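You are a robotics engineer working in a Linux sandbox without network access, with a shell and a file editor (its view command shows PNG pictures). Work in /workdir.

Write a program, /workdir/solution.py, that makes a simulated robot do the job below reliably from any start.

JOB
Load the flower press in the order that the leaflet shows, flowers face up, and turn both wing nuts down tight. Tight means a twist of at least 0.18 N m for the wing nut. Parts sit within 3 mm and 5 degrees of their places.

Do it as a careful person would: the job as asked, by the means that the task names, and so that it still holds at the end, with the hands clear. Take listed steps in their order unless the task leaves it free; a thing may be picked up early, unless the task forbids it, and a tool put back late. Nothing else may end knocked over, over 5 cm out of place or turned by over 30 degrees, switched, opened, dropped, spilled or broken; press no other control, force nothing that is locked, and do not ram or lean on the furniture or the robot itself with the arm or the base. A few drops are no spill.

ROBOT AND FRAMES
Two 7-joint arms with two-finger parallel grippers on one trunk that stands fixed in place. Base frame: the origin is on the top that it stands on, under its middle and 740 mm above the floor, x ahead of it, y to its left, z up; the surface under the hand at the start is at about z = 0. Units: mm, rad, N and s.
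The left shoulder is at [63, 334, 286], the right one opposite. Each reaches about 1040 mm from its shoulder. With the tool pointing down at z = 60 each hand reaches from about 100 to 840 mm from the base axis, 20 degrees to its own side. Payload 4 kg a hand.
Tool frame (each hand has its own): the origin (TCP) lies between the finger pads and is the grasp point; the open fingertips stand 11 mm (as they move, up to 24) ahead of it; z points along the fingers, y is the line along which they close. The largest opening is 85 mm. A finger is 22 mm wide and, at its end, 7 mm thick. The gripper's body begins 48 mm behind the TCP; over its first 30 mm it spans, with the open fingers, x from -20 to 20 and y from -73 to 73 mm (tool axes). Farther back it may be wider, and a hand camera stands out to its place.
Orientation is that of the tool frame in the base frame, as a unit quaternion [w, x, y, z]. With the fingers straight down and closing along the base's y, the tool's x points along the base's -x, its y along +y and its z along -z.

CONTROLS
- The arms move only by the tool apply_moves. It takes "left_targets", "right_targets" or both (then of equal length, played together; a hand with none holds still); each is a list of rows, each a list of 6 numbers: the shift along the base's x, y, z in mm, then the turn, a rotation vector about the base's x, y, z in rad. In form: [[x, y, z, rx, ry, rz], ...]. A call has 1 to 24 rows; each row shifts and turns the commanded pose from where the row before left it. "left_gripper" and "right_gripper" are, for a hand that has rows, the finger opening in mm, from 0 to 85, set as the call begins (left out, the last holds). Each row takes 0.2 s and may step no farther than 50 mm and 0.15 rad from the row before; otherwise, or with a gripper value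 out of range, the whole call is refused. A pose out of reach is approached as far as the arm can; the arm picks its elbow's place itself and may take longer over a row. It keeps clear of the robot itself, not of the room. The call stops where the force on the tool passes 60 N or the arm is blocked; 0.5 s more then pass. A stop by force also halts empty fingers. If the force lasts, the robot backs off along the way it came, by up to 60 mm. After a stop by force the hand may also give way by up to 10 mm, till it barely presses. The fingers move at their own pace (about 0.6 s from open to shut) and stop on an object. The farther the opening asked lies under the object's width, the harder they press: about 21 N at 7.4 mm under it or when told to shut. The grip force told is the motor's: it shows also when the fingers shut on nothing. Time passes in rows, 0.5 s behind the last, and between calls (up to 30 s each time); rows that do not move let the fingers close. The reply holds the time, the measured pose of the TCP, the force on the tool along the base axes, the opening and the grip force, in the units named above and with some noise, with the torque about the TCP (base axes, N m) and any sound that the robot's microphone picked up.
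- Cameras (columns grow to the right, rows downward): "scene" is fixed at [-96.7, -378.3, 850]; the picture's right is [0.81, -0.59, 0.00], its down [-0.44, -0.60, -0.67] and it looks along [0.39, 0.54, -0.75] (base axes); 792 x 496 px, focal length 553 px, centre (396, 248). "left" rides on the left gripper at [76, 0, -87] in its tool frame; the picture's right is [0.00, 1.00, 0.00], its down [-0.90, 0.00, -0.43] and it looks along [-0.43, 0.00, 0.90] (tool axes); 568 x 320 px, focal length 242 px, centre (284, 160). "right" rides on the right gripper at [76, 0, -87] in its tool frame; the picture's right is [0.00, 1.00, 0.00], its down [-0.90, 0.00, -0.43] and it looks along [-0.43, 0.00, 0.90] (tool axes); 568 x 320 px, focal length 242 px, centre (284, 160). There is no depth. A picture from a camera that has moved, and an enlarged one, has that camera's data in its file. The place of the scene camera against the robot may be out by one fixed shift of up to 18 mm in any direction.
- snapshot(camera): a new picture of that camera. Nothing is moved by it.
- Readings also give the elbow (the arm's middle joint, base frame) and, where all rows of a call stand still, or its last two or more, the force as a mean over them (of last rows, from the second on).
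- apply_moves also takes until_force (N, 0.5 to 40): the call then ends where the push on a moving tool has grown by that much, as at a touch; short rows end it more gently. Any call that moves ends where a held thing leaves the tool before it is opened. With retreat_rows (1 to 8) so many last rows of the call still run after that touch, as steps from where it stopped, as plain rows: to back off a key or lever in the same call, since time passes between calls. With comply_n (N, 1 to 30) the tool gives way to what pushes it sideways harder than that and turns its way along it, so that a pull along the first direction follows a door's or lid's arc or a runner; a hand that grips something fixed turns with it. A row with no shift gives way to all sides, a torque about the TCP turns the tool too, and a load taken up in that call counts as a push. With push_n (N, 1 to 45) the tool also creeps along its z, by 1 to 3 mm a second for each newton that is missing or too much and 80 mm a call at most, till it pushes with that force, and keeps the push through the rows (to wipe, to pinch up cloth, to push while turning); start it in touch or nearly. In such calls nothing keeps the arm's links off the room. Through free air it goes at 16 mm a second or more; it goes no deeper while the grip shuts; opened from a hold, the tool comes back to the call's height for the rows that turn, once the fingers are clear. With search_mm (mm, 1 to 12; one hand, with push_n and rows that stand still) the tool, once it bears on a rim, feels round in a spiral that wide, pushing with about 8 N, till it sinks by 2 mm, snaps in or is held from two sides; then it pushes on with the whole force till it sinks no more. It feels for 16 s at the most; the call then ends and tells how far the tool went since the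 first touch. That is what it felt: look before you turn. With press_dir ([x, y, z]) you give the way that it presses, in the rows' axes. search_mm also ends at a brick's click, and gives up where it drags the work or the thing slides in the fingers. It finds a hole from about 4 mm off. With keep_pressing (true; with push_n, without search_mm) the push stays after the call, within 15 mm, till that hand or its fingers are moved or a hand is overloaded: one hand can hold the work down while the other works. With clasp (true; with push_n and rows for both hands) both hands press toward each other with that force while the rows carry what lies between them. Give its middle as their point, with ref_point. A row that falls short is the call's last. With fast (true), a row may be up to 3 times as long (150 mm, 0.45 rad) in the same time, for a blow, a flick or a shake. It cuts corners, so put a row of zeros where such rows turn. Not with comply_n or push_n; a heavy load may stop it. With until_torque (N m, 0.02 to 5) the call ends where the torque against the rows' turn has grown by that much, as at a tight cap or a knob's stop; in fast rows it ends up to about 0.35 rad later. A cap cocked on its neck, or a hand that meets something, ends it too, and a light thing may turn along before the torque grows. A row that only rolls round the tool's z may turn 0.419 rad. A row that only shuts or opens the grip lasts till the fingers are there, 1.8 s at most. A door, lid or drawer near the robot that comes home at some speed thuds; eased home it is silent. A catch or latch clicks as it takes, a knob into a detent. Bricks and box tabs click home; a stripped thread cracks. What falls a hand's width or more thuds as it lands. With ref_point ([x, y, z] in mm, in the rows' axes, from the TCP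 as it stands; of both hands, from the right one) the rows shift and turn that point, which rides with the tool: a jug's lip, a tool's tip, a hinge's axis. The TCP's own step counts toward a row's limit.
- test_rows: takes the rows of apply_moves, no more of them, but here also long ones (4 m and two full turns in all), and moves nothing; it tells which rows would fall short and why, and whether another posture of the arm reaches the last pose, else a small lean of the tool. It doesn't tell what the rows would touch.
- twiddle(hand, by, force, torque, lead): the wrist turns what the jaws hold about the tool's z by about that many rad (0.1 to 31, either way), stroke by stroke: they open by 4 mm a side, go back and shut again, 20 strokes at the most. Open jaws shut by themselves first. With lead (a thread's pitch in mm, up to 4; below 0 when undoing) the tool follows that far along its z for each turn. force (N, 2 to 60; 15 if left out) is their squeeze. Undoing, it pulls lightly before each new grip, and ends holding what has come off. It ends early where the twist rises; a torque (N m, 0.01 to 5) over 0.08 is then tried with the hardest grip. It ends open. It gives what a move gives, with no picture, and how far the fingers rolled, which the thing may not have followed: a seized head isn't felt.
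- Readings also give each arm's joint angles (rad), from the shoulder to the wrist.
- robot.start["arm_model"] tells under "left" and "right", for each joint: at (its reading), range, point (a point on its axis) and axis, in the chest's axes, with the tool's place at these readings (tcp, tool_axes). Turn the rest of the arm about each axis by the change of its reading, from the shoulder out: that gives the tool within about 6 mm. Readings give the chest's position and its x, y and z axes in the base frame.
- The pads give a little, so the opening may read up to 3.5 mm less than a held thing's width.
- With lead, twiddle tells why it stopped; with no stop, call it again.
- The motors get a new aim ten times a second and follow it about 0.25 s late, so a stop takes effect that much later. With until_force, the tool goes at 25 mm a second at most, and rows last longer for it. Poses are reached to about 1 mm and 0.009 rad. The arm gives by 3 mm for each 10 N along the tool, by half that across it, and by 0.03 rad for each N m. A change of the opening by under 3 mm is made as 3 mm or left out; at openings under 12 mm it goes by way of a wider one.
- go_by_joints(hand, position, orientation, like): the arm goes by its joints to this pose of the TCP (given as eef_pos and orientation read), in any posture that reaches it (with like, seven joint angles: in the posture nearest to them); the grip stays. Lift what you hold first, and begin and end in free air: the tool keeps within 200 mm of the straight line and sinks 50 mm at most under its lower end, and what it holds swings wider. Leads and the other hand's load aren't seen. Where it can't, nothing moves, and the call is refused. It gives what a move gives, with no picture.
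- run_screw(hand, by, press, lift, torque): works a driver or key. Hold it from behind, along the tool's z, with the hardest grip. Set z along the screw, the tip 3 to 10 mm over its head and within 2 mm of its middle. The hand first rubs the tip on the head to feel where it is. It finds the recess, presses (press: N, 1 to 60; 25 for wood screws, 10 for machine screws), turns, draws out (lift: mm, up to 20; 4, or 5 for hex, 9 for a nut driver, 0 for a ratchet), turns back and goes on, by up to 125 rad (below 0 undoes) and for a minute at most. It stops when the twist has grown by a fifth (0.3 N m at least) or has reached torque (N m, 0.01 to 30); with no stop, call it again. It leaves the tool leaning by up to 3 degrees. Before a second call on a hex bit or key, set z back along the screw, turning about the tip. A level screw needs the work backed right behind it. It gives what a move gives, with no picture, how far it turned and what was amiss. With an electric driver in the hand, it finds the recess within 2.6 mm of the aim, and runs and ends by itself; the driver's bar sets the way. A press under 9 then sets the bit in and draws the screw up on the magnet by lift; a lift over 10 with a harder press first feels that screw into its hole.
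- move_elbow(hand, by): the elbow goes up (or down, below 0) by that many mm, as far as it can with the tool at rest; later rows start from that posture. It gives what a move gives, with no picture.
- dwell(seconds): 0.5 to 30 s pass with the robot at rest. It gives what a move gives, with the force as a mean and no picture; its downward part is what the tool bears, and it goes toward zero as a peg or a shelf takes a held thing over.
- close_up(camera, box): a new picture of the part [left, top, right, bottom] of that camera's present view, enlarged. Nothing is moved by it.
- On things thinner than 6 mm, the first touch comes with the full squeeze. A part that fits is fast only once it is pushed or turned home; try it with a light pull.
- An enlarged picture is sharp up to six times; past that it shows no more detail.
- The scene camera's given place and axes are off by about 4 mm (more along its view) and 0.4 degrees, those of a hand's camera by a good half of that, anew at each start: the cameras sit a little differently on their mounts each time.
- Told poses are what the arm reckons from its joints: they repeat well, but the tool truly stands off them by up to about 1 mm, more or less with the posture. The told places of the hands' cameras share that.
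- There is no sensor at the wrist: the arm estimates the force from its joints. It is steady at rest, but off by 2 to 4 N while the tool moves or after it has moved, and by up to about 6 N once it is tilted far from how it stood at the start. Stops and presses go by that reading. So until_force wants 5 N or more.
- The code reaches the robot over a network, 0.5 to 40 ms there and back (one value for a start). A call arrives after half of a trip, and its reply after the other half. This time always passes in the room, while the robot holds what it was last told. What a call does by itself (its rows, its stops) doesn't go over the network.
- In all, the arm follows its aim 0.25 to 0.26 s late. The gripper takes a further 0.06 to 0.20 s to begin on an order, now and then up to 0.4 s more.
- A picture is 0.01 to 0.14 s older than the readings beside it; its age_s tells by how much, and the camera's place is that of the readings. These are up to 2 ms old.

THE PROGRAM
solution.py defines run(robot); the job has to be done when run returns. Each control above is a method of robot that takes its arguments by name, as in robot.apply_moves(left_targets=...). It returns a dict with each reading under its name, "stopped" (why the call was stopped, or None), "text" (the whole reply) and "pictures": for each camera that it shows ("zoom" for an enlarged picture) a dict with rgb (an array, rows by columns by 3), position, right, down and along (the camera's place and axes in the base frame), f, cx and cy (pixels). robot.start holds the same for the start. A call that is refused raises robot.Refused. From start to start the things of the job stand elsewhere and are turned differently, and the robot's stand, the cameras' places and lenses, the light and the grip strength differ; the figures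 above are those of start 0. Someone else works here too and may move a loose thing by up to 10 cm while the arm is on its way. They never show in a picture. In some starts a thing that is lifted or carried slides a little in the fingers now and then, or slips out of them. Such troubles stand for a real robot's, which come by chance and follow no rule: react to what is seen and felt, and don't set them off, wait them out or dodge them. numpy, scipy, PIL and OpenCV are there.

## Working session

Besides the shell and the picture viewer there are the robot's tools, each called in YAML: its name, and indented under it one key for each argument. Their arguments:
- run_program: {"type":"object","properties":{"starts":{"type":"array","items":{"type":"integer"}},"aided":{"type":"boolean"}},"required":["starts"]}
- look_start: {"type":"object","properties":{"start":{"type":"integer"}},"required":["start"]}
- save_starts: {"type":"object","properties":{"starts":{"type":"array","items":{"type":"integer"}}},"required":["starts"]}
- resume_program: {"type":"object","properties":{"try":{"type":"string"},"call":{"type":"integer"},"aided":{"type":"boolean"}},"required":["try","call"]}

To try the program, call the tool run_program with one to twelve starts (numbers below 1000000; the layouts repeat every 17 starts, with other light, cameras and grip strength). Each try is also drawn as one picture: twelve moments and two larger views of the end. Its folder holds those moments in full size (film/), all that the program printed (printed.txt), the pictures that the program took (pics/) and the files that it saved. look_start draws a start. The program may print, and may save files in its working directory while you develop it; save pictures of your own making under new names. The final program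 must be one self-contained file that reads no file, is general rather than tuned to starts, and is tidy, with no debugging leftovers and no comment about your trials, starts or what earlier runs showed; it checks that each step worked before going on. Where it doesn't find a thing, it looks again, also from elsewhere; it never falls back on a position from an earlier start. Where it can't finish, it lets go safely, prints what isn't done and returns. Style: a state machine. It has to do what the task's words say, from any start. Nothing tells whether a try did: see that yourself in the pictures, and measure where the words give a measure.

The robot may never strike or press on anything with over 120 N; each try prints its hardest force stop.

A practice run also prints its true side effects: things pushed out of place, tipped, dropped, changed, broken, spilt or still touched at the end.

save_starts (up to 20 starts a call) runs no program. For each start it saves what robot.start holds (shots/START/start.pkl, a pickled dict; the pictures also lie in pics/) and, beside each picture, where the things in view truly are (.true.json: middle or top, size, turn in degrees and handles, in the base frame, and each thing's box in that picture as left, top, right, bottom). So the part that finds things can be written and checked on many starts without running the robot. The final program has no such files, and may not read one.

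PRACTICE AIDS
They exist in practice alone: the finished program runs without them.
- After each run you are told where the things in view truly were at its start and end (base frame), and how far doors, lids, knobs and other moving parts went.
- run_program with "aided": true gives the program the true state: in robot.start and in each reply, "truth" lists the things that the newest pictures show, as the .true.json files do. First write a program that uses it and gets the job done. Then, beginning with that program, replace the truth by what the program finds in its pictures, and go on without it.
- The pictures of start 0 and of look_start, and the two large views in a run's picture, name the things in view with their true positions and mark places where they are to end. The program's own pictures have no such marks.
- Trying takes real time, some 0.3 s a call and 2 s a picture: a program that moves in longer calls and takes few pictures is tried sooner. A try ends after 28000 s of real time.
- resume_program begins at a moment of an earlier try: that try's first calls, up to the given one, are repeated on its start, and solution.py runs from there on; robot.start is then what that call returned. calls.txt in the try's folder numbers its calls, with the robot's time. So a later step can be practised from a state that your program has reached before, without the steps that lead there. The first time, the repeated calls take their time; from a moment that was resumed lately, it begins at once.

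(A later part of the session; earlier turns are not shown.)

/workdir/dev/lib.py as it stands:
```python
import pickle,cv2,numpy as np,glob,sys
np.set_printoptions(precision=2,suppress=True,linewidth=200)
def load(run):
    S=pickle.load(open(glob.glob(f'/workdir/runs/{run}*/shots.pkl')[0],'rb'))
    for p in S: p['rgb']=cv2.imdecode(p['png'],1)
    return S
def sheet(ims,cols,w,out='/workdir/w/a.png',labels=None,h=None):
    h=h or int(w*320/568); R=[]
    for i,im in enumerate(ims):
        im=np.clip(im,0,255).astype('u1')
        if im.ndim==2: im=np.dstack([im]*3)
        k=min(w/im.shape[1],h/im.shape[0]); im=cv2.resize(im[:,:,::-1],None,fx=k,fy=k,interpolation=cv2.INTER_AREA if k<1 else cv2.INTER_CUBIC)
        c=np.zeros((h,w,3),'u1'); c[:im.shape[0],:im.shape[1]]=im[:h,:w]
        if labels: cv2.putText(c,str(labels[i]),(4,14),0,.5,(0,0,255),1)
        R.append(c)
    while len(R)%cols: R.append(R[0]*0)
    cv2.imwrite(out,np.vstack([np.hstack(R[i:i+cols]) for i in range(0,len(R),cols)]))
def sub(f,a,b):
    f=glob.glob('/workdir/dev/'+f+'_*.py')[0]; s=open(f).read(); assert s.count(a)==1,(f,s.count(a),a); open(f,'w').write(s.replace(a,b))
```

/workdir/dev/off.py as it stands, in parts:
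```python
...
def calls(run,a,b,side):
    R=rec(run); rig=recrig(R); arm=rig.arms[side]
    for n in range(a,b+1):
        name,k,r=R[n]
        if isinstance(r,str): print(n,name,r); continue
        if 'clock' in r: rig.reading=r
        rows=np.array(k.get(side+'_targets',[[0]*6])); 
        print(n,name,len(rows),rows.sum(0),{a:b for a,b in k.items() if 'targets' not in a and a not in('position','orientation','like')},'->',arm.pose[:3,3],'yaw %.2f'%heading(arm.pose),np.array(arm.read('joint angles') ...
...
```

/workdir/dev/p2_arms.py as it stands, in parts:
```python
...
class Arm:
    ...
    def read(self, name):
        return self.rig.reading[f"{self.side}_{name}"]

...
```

```bash
cd /workdir; grep -v -E 'STATE (choose|count|lower|inspect)|  hold|[0-9] hold|STOP| in \(' runs/024_start103/log.txt | cut -c1-220 | tail -32; python3 - <<'E'
exec(open('/workdir/dev/off.py').read())
calls('024_start103',660,676,'right')
E
```

```text
 678  730 PRINT Setback: the right hand has no way there: it found no way there; nothing moved
 678  730 STATE recover
 678  730 STATE put_back
 682  736 REFUSED go_by_joints it found no way there; nothing moved
 682  736 PRINT Setback: the right hand has no way there: it found no way there; nothing moved
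 682  736 STATE recover
 682  736 STATE put_back
 686  741 REFUSED go_by_joints it found no way there; nothing moved
 686  741 PRINT Setback: the right hand has no way there: it found no way there; nothing moved
 686  741 STATE recover
 686  741 STATE put_back
 690  747 REFUSED go_by_joints it found no way there; nothing moved
 690  747 PRINT Setback: the right hand has no way there: it found no way there; nothing moved
 690  747 STATE recover
 690  747 STATE put_back
 694  753 REFUSED go_by_joints it found no way there; nothing moved
 694  753 PRINT Setback: the right hand has no way there: it found no way there; nothing moved
 694  753 STATE recover
 694  753 STATE put_back
 698  759 REFUSED go_by_joints it found no way there; nothing moved
 698  759 PRINT Setback: the right hand has no way there: it found no way there; nothing moved
 698  759 STATE recover
 698  759 STATE put_back
 702  764 REFUSED go_by_joints it found no way there; nothing moved
 702  764 PRINT Setback: the right hand has no way there: it found no way there; nothing moved
 702  764 STATE recover
 702  764 STATE put_back
 706  769 REFUSED go_by_joints it found no way there; nothing moved
 706  769 PRINT Setback: the right hand has no way there: it found no way there; nothing moved
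 706  769 PRINT Giving up: 'recover' keeps failing.
 715  782 PRINT Not done: the vent card is not in the press; the top board is not in the press; a wing nut is not tight; a wing nut is not tight.
 715  782 wall 1093
660 apply_moves 1 [ 0.27 -0.28 -0.4   0.01  0.01 -0.  ] {} -> [344.9  70.3 112.6] yaw -1.36 [ 1.21  0.67  0.37  1.61 -0.23  0.94 -2.13] st 0.0 ["right joints allow a turn about the tool's z of: [1.571, -6.283]"]
661 apply_moves 1 [-0.33 -0.18 -0.5  -0.   -0.    0.01] {} -> [344.5  70.3 111.4] yaw -1.35 [ 1.21  0.68  0.37  1.6  -0.22  0.95 -2.13] st 0.0 ["right joints allow a turn about the tool's z of: [1.571, -6.283]"]
662 apply_moves 3 [  0.07  -0.18 -14.3    0.01  -0.    -0.  ] {'until_force': 6.0} -> [344.2  69.4  96.6] yaw -1.35 [ 1.2   0.69  0.36  1.62 -0.23  0.9  -2.12] st 0.0 ["right joints allow a turn about the tool's z of: [1.571, -6.283]"]
663 snapshot 1 [0 0 0 0 0 0] {'camera': 'right'} -> [344.2  69.4  96.6] yaw -1.35 [ 1.2   0.69  0.36  1.62 -0.23  0.9  -2.12] st 0.0 ['taken']
664 apply_moves 2 [ 0.   0.  18.5  0.   0.   0. ] {} -> [344.4  69.9 115.4] yaw -1.35 [ 1.21  0.67  0.37  1.61 -0.22  0.94 -2.13] st 0.0 ["right joints allow a turn about the tool's z of: [1.571, -6.283]"]
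665 apply_moves 2 [ 0.  0. 30.  0.  0.  0.] {} -> [344.5  69.7 145.7] yaw -1.35 [ 1.22  0.62  0.38  1.57 -0.2   1.02 -2.14] st 0.0 ["right joints allow a turn about the tool's z of: [1.571, -6.283]"]
666 apply_moves 7 [ 33.01 222.77  45.09  -0.01  -0.     0.02] {} -> [377.2 285.7 188.6] yaw -1.34 [ 1.12  1.26  0.37  0.04 -0.32  1.89 -2.43] st 3.5 ['right hand out of reach, approached as far as the arm can: row 7 (row 7: joint 4 at its end (1 is at the shoulder); short by 7.0 mm and 0.0 rad)', "right joints allow a turn about the tool's z of: [0.524, -5.411]"]
667 apply_moves 7 [-24.68 242.78  47.28  -0.01   0.     0.02] {} -> [376.1 287.3 189.3] yaw -1.34 [ 1.12  1.26  0.37  0.02 -0.33  1.89 -2.44] st 3.5 ['right hand out of reach, approached as far as the arm can: row 1 (row 1: joint 4 at its end (1 is at the shoulder); short by 39.0 mm and 0.0 rad)', "right joints allow a turn about the tool's z of: [0.524, -5.411]"]
668 apply_moves 7 [ -23.48 -187.02  -37.16   -0.      0.     -0.01] {} -> [376.3 288.1 189.1] yaw -1.34 [ 1.12  1.26  0.37  0.02 -0.33  1.89 -2.44] st 3.5 ['right hand out of reach, approached as far as the arm can: row 1 (row 1: joint 4 at its end (1 is at the shoulder); short by 5.0 mm and 0.0 rad)', "right joints allow a turn about the tool's z of: [0.524, -5.411]"]
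669 apply_moves 7 [  0.    0.  160.9   0.    0.    0. ] {} -> [375.8 286.8 199.6] yaw -1.34 [ 1.12  1.24  0.37  0.04 -0.33  1.89 -2.44] st 3.5 ['right hand out of reach, approached as far as the arm can: row 1 (row 1: joint 4 at its end (1 is at the shoulder); short by 13.0 mm and 0.0 rad)', "right joints allow a turn about the tool's z of: [0.524, -5.411]"]
670 go_by_joints it found no way there; nothing moved
671 apply_moves 7 [-142.98  200.68   46.51   -0.02    0.      0.28] {} -> [372.7 289.4 199.5] yaw -1.33 [ 1.13  1.24  0.37  0.05 -0.32  1.88 -2.43] st 2.9 ['right hand out of reach, approached as far as the arm can: row 1 (row 1: joint 4 at its end (1 is at the shoulder); short by 31.0 mm and 0.035 rad)', "right joints allow a turn about the tool's z of: [0.524, -5.411]"]
672 apply_moves 1 [ 3.1  -2.6   0.1  -0.    0.   -0.01] {} -> [376.6 286.9 199.5] yaw -1.35 [ 1.12  1.24  0.37  0.04 -0.33  1.89 -2.44] st 3.2 ["right joints allow a turn about the tool's z of: [0.524, -5.411]"]
673 apply_moves 7 [  0.    0.  150.5   0.    0.    0. ] {} -> [375.8 285.5 206.6] yaw -1.35 [ 1.12  1.24  0.37  0.03 -0.33  1.9  -2.44] st 3.2 ['right hand out of reach, approached as far as the arm can: row 1 (row 1: joint 4 at its end (1 is at the shoulder); short by 14.0 mm and 0.0 rad)', "right joints allow a turn about the tool's z of: [0.524, -5.411]"]
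674 go_by_joints it found no way there; nothing moved
675 apply_moves 7 [-142.88  201.69   41.06   -0.02    0.      0.28] {} -> [373.2 288.1 206.9] yaw -1.34 [ 1.13  1.23  0.4   0.04 -0.35  1.9  -2.44] st 3.1 ['right hand out of reach, approached as far as the arm can: row 1 (row 1: joint 4 at its end (1 is at the shoulder); short by 31.0 mm and 0.035 rad)', "right joints allow a turn about the tool's z of: [0.524, -5.411]"]
676 apply_moves 1 [ 2.6  -2.6  -0.3  -0.    0.   -0.01] {} -> [375.5 284.5 206.8] yaw -1.35 [ 1.14  1.19  0.4   0.14 -0.34  1.84 -2.42] st 2.3 ["right joints allow a turn about the tool's z of: [0.524, -5.411]"]
```

```bash
cd /workdir && for r in 107 110; do echo == $r; awk '/DROP wing/{f=1} f' runs/024_start$r/log.txt | grep -v -E 'STATE (choose|count|lower|inspect|recover|survey|regrip|turn_nut)|  hold|[0-9] hold|STOP| in \(|stroke|regrip|[0-9] press ' | cut -c1-170 | head -48; done
```

```text
== 107
 791  836 DROP wing nut [312.48 106.36  97.08] [-13.96  14.91  96.91]
 793  839 PRINT Setback: dropped on purpose
 801  846 survey [325.65 121.9    0.16] ('wing', [280.0, 125.0], 0.86, True) ('wing', [325.0, 136.0], 0.47, True)
 801  846 choose wing nut [279.66 125.32   0.  ] True 2.90 right 0 -0.39 0 40
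 801  846 STATE examine
 808  856 measure wing nut 0.93 0.00 [268.81 121.57   0.  ] [67.84  0.  ] True
 808  856 STATE pick
 808  856 pick 2.83 0 -0.39 0 32
 812  861 measure wing nut 0.88 0.00 [268.67 121.47   0.  ] [67.52  0.  ] True
 816  866 down 8.99 9.00
 816  866 PRINT Setback: a finger meets something beside the wing nut
 823  872 survey [325.65 121.9    0.16] ('wing', [280.0, 123.0], 0.89, True) ('wing', [327.0, 136.0], 0.44, True)
 823  872 choose wing nut [326.53 135.69  52.  ] True 4.16 right 0 -0.39 0 40
 823  872 STATE examine
 826  877 choose wing nut [292.7  119.07  52.  ] True 2.52 left 0 -0.39 0 32
 826  877 STATE examine
 836  892 measure wing nut 0.91 0.00 [267.89 122.06   0.  ] [67.41  0.  ] True
 836  892 STATE pick
 836  892 pick 4.53 0 -0.39 0 32
 840  897 measure wing nut 0.90 0.00 [267.72 121.72   0.  ] [67.38  0.  ] True
 843  902 down 9.19 9.21
 843  902 PRINT Setback: a finger meets something beside the wing nut
 850  908 survey [325.65 121.9    0.16] ('wing', [273.0, 124.0], 0.94, True) ('wing', [328.0, 135.0], 0.64, True)
 850  908 choose wing nut [327.76 135.23  52.  ] True 4.76 left 0 -0.39 0 40
 850  908 STATE examine
 854  915 choose wing nut [291.47 118.28  52.  ] True 4.13 left 0 -0.39 0 40
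 854  915 STATE examine
 860  920 measure wing nut 0.91 0.00 [267.99 121.8    0.  ] [67.48  0.  ] True
 860  920 STATE pick
 860  920 pick 6.09 0 -0.39 0 40
 864  926 measure wing nut 0.92 0.00 [267.82 121.61   0.  ] [67.09  0.  ] True
 868  930 down 8.49 8.56
 868  930 PRINT Setback: a finger meets something beside the wing nut
 877  939 survey [325.65 121.9    0.16] ('wing', [274.0, 126.0], 1.0, True) ('wing', [328.0, 137.0], 0.47, True)
 877  939 choose wing nut [273.8  125.81   0.  ] True 5.89 right 0 -0.39 0 40
 877  939 STATE examine
 884  948 measure wing nut 0.94 0.00 [268.58 121.84   0.  ] [67.48  0.  ] True
 884  948 STATE pick
 884  948 pick 6.40 0 -0.39 0 40
 888  954 measure wing nut 0.91 0.00 [268.45 121.94   0.  ] [67.31  0.  ] True
 890  957 down 8.19 8.20
 890  957 PRINT Setback: a finger meets something beside the wing nut
 897  964 survey [325.65 121.9    0.16] ('wing', [273.0, 126.0], 0.97, True) ('wing', [328.0, 136.0], 0.56, True)
 897  964 choose wing nut [327.82 135.72  52.  ] True 6.22 right 0 -0.39 0 32
 897  964 STATE examine
 900  969 choose wing nut [292.45 119.    52.  ] True 6.21 right 0 -0.39 0 32
 900  969 STATE examine
 906  974 measure wing nut 0.94 0.00 [268.39 122.32   0.  ] [67.69  0.  ] True
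== 110
 428  472 DROP wing nut [360.53 -51.94 118.27] [-17.34  20.92 117.6 ]
 430  474 PRINT Setback: dropped on purpose
 439  485 survey [377.67 -30.85   0.67] ('wing', [363.0, -53.0], 1.0, True) ('wing', [258.0, -18.0], 0.97, True) ('wing', [380.0, -21.0], 0.78, True)
 439  485 choose wing nut [257.59 -17.69   0.  ] True 0.51 right 0 -0.39 0 40
 439  485 STATE examine
 446  493 measure wing nut 0.93 0.00 [253.59 -16.47   0.  ] [127.52   0.  ] True
 446  493 STATE pick
 446  493 pick 0.50 0 2.75 0 40
 449  497 measure wing nut 0.89 0.00 [253.65 -16.34   0.  ] [127.31   0.  ] True
 451  501 down 0.19 0.75
 453  504 flange 29.90 24.90 18.70 [0.2, 0.9, 0.5]
 456  506 nut hold 0.94 [ 0.65  0.34 26.    1.  ]
 456  506 STATE bring_nut
 466  517 post 0.98 [ 392.95 -108.88   59.36] [-0.49 -0.48 -0.29]
 467  517 nut hold 0.94 [ 0.85  0.16 26.    1.  ]
 471  521 STATE set_nut
 472  522 nut down [ 392.75 -109.52   55.2 ] [-1.2, 0.5, -0.2]
 495  547 flange 85.10 80.50 18.00 [0.6, 1.0, 1.5]
 519  574 flange 84.30 79.10 18.00 [0.2, 1.5, 0.6]
 545  602 flange 83.30 79.40 18.00 [-0.4, 0.9, 0.0]
 570  628 flange 83.20 78.10 18.00 [0.2, 1.6, 0.5]
 596  656 flange 82.40 77.40 18.00 [0.3, 1.5, 1.6]
 620  682 flange 81.70 76.90 18.00 [0.0, 1.5, 0.0]
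 644  709 flange 81.40 76.50 18.00 [-0.3, 1.7, 1.4]
 667  734 flange 80.60 75.80 18.00 [-0.5, 1.6, 1.5]
 692  761 flange 79.70 75.10 18.00 [-0.1, 1.1, 1.4]
 718  789 flange 79.50 74.50 18.00 [-0.3, 1.5, 0.9]
 744  817 flange 79.50 73.50 18.00 [1.0, 1.5, 1.4]
 789  858 flange 78.70 73.10 18.00 [0.1, 2.1, 0.8]
 805  870 PRINT A wing nut is tight.
 805  870 choose wing nut [363.02 -53.29  52.  ] True 2.47 right 0 -0.39 0 40
 805  870 STATE examine
 812  876 measure wing nut 0.67 0.00 [358.75 -55.51  48.04] [86.06  0.  ] True
 812  876 STATE pick
 812  876 pick 1.63 0 -0.39 0 40
 816  882 measure wing nut 0.49 0.00 [358.95 -55.65  48.84] [86.06  0.  ] True
 816  882 PRINT Setback: the wing nut is not where it seemed to be
 823  889 survey [376.43 -32.99   0.67] ('wing', [364.0, -53.0], 1.0, True)
 823  889 choose wing nut [364.26 -53.08  52.  ] True 3.57 left 0 -0.39 0 40
 823  889 STATE examine
 832  902 measure wing nut 0.66 0.00 [358.93 -54.98  49.76] [86.78  0.  ] True
 832  902 STATE pick
 832  902 pick 2.76 0 -0.39 0 40
 836  908 measure wing nut 0.49 0.00 [358.76 -54.81  49.52] [86.42  0.  ] True
 836  908 PRINT Setback: the wing nut is not where it seemed to be
 844  918 survey [376.43 -32.99   0.67] ('wing', [362.0, -56.0], 1.0, True)
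 844  918 choose wing nut [362.28 -55.61  52.  ] True 4.81 right 0 -0.39 0 32
 844  918 STATE examine
```

```bash
cd /workdir && awk '$1>=620 && $1<=672' runs/024_start103/log.txt | grep -v STOP | cut -c1-200; python3 - <<'E'
exec(open('/workdir/dev/off.py').read())
calls('024_start103',622,630,'right')
E
```

```text
 620  678 hold 0.81 0.16 1.72 [ 0.13  0.17  0.67  0.    0.01 -0.  ]
 622  680 STATE bring_layer
 624  681 hold 0.95 0.17 2.26 [ 0.04 -0.1  -0.96  0.   -0.01  0.  ]
 626  683 hold 0.95 0.15 0.28 [ 0.09 -0.05  0.14 -0.    0.   -0.  ]
 626  683 press 0.59 0.47 [334.79  74.94   0.76] 101.67 False False
 626  683 STATE thread_layer
 629  685 hold 0.93 0.14 0.59 [-0.04 -0.02 -0.02  0.    0.    0.  ]
 634  689 in (0, 0) 9.70 [ 0.15  0.34 58.6   0.07  0.25 -0.02] [0.2, -1.3, 1.3]
 635  689 hold 0.94 0.14 2.10 [ 0.42  0.02 -0.01  0.   -0.01  0.  ]
 641  694 in (2, 0) 9.49 [ 0.79 -0.45 58.18 -0.24 -0.07  0.22] [-1.5, -0.8, -2.0]
 642  694 hold 0.89 0.14 6.44 [ 1.36  0.2  -0.07  0.   -0.01  0.  ]
 648  700 in (-2, 0) 8.69 [ 1.05 -0.14 56.7   0.28 -0.67 -0.48] [-0.1, -0.6, 2.6]
 649  700 hold 0.86 0.24 19.88 [ 3.41 -0.44 -3.97  0.    0.01 -0.01]
 655  705 in (0, 1.6) 2.40 [ 1.18  0.45 47.26  0.01 -0.05  0.17] [0.4, -0.6, 0.2]
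 656  705 hold 0.91 0.84 58.08 [-0.14 -0.74 -8.9  -0.   -0.   -0.01]
 662  710 in (0, -1.6) -0.50 [ 6.43  2.86 22.81  0.04 -0.34  0.35] [-0.4, 1.2, -1.2]
 663  710 hold 1.00 7.76 308.27 [ -7.99  -4.85 -25.1   -0.    -0.01  -0.05]
 665  712 STATE bring_layer
 670  718 REFUSED go_by_joints it found no way there; nothing moved
 670  718 PRINT Setback: the right hand has no way there: it found no way there; nothing moved
 670  718 STATE recover
 670  718 STATE put_back
622 apply_moves 2 [ 0.  0. 30.  0.  0.  0.] {} -> [343.   77.1 116.6] yaw -1.38 [ 1.21  0.67  0.36  1.59 -0.23  0.95 -2.15] st 0.0 ["right joints allow a turn about the tool's z of: [1.571, -6.283]"]
623 apply_moves 3 [112.93 -10.85  -1.51   0.01   0.     0.  ] {} -> [456.2  67.2 114.4] yaw -1.38 [ 0.98  0.79  0.35  1.34 -0.25  1.07 -1.99] st 0.0 ["right joints allow a turn about the tool's z of: [1.571, -5.934]"]
624 snapshot 1 [0 0 0 0 0 0] {'camera': 'right'} -> [456.2  67.2 114.4] yaw -1.38 [ 0.98  0.79  0.35  1.34 -0.25  1.07 -1.99] st 0.0 ['taken']
625 apply_moves 6 [-216.11  -43.55    0.69    0.     -0.     -0.  ] {} -> [239.8  22.2 115.6] yaw -1.38 [ 1.39  0.49  0.37  1.95 -0.21  0.76 -2.27] st 0.1 ["right joints allow a turn about the tool's z of: [1.396, -6.283]"]
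626 snapshot 1 [0 0 0 0 0 0] {'camera': 'right'} -> [239.8  22.2 115.6] yaw -1.38 [ 1.39  0.49  0.37  1.95 -0.21  0.76 -2.27] st 0.1 ['taken']
627 apply_moves 3 [101.67  55.15  -7.69  -0.01   0.    -0.  ] {} -> [341.8  77.6 107.2] yaw -1.37 [ 1.2   0.68  0.36  1.6  -0.24  0.93 -2.15] st 0.0 ["right joints allow a turn about the tool's z of: [1.571, -6.283]"]
628 apply_moves 2 [ -0.33  -0.28 -19.29  -0.    -0.    -0.01] {} -> [341.4  78.3  88.8] yaw -1.39 [ 1.2   0.71  0.35  1.62 -0.25  0.88 -2.15] st 0.0 ["right joints allow a turn about the tool's z of: [1.571, -6.283]"]
629 snapshot 1 [0 0 0 0 0 0] {'camera': 'right'} -> [341.4  78.3  88.8] yaw -1.39 [ 1.2   0.71  0.35  1.62 -0.25  0.88 -2.15] st 0.0 ['taken']
630 apply_moves 1 [ 0.05 -0.97 -4.8  -0.    0.    0.01] {} -> [341.2  77.1  84.3] yaw -1.37 [ 1.2   0.72  0.35  1.63 -0.25  0.87 -2.14] st 0.0 ["right joints allow a turn about the tool's z of: [1.571, -6.283]"]
```

```bash
cd /workdir && for r in 104 106; do echo == $r; awk '/DROP wing/{f=1} f' runs/024_start$r/log.txt | grep -v -E 'STATE (choose|count|lower|inspect|recover|survey|regrip|turn_nut)|  hold|[0-9] hold|STOP| in \(|stroke|regrip|[0-9] press |flange' | cut -c1-170 | head -32; done; grep -n -E 'Setback|choose wing|measure wing' runs/024_start106/log.txt | cut -c1-150 | tail -32 | head -16
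```

```text
== 104
 833  922 DROP wing nut [319.89 160.31 113.33] [ 23.19  17.05 112.62]
 835  924 PRINT Setback: dropped on purpose
 842  931 survey [340.8  140.56   0.71] ('wing', [322.0, 160.0], 1.0, True) ('wing', [525.0, -48.0], 0.59, True) ('wing', [438.0, -54.0], 0.42, True) ('wing', [601.0, 52.
 842  931 choose wing nut [321.54 159.63  52.  ] True 0.60 right 0 -0.39 0 40
 842  931 STATE examine
 852  942 measure wing nut 0.82 0.00 [318.84 158.    48.46] [102.85   0.  ] True
 852  942 STATE pick
 852  942 pick 3.66 0 -0.39 0 40
 856  949 measure wing nut 0.80 0.00 [319.22 158.04  49.1 ] [103.57   0.  ] True
 860  954 down 13.59 13.62
 860  954 PRINT Setback: a finger meets something beside the wing nut
 868  962 survey [340.8  140.56   0.71] ('wing', [323.0, 159.0], 1.0, True) ('wing', [601.0, 52.0], 0.39, True) ('wing', [328.0, -63.0], 0.38, True)
 868  962 choose wing nut [322.66 159.16  52.  ] True 2.08 left 0 -0.39 0 40
 868  962 STATE examine
 877  974 measure wing nut 0.83 0.00 [318.93 157.96  48.01] [102.85   0.  ] True
 877  974 STATE pick
 877  974 pick 4.81 0 2.75 0 40
 881  979 measure wing nut 0.82 0.00 [319.15 157.91  48.57] [103.57   0.  ] True
 884  983 down 13.82 13.82
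 884  983 PRINT Setback: a finger meets something beside the wing nut
 892  991 survey [340.8  140.56   0.71] ('wing', [317.0, 153.0], 0.94, True) ('wing', [601.0, 52.0], 0.39, True)
 892  991 choose wing nut [317.34 152.86  52.  ] True 3.06 right 0 -0.39 0 32
 892  991 STATE examine
 899 1000 measure wing nut 0.81 0.00 [319.12 157.85  49.12] [103.21   0.  ] True
 899 1000 STATE pick
 899 1000 pick 6.23 0 -0.39 0 32
 904 1007 measure wing nut 0.81 0.00 [319.2  157.94  49.2 ] [103.57   0.  ] True
 906 1011 down 14.59 14.61
 906 1011 PRINT Setback: a finger meets something beside the wing nut
 914 1018 survey [340.8  140.56   0.71] ('wing', [325.0, 159.0], 1.0, True) ('wing', [601.0, 52.0], 0.39, True)
 914 1018 choose wing nut [601.42  52.43   0.  ] True 4.06 right 0 2.75 0 32
 914 1018 STATE examine
== 106
250: 475  548 measure wing nut 0.90 0.00 [ 223.11 -149.55    0.  ] [136.72   0.  ] True
359: 854  936 choose wing nut [ 246.08 -235.36    0.  ] True 5.00 left 0 -0.39 0 40
362: 858  942 PRINT Setback: the left hand has no way there: it found no way there; nothing moved
367: 865  951 choose wing nut [ 245.79 -234.98    0.  ] True 6.40 right 0 -0.39 0 40
369: 872  957 measure wing nut 0.84 0.00 [ 243.65 -235.02    0.  ] [41.28  0.  ] True
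372: 877  967 measure wing nut 0.81 0.00 [ 243.71 -235.32    0.  ] [41.63  0.  ] True
373: 881  971 PRINT Setback: the right hand falls short by 15 mm
378: 888  980 choose wing nut [ 247.16 -235.26    0.  ] True 7.81 right 0 -0.39 0 32
380: 895  986 measure wing nut 0.83 0.00 [ 243.68 -234.79    0.  ] [41.13  0.  ] True
383: 900  993 PRINT Setback: the right hand falls short by 10 mm
388: 908 1002 choose wing nut [ 246.34 -235.62    0.  ] True 8.76 left 0 2.75 0 32
391: 921 1027 PRINT Setback: the left hand has no way there: it found no way there; nothing moved
396: 924 1027 choose wing nut [ 239.89 -244.79    0.  ] True 10.44 left 0 2.75 0 26
399: 937 1052 PRINT Setback: the left hand has no way there: it found no way there; nothing moved
404: 940 1052 choose wing nut [ 245.51 -235.76    0.  ] True 11.28 right 0 -0.39 0 26
406: 947 1058 measure wing nut 0.85 0.00 [ 243.41 -235.42    0.  ] [40.7  0. ] True
```

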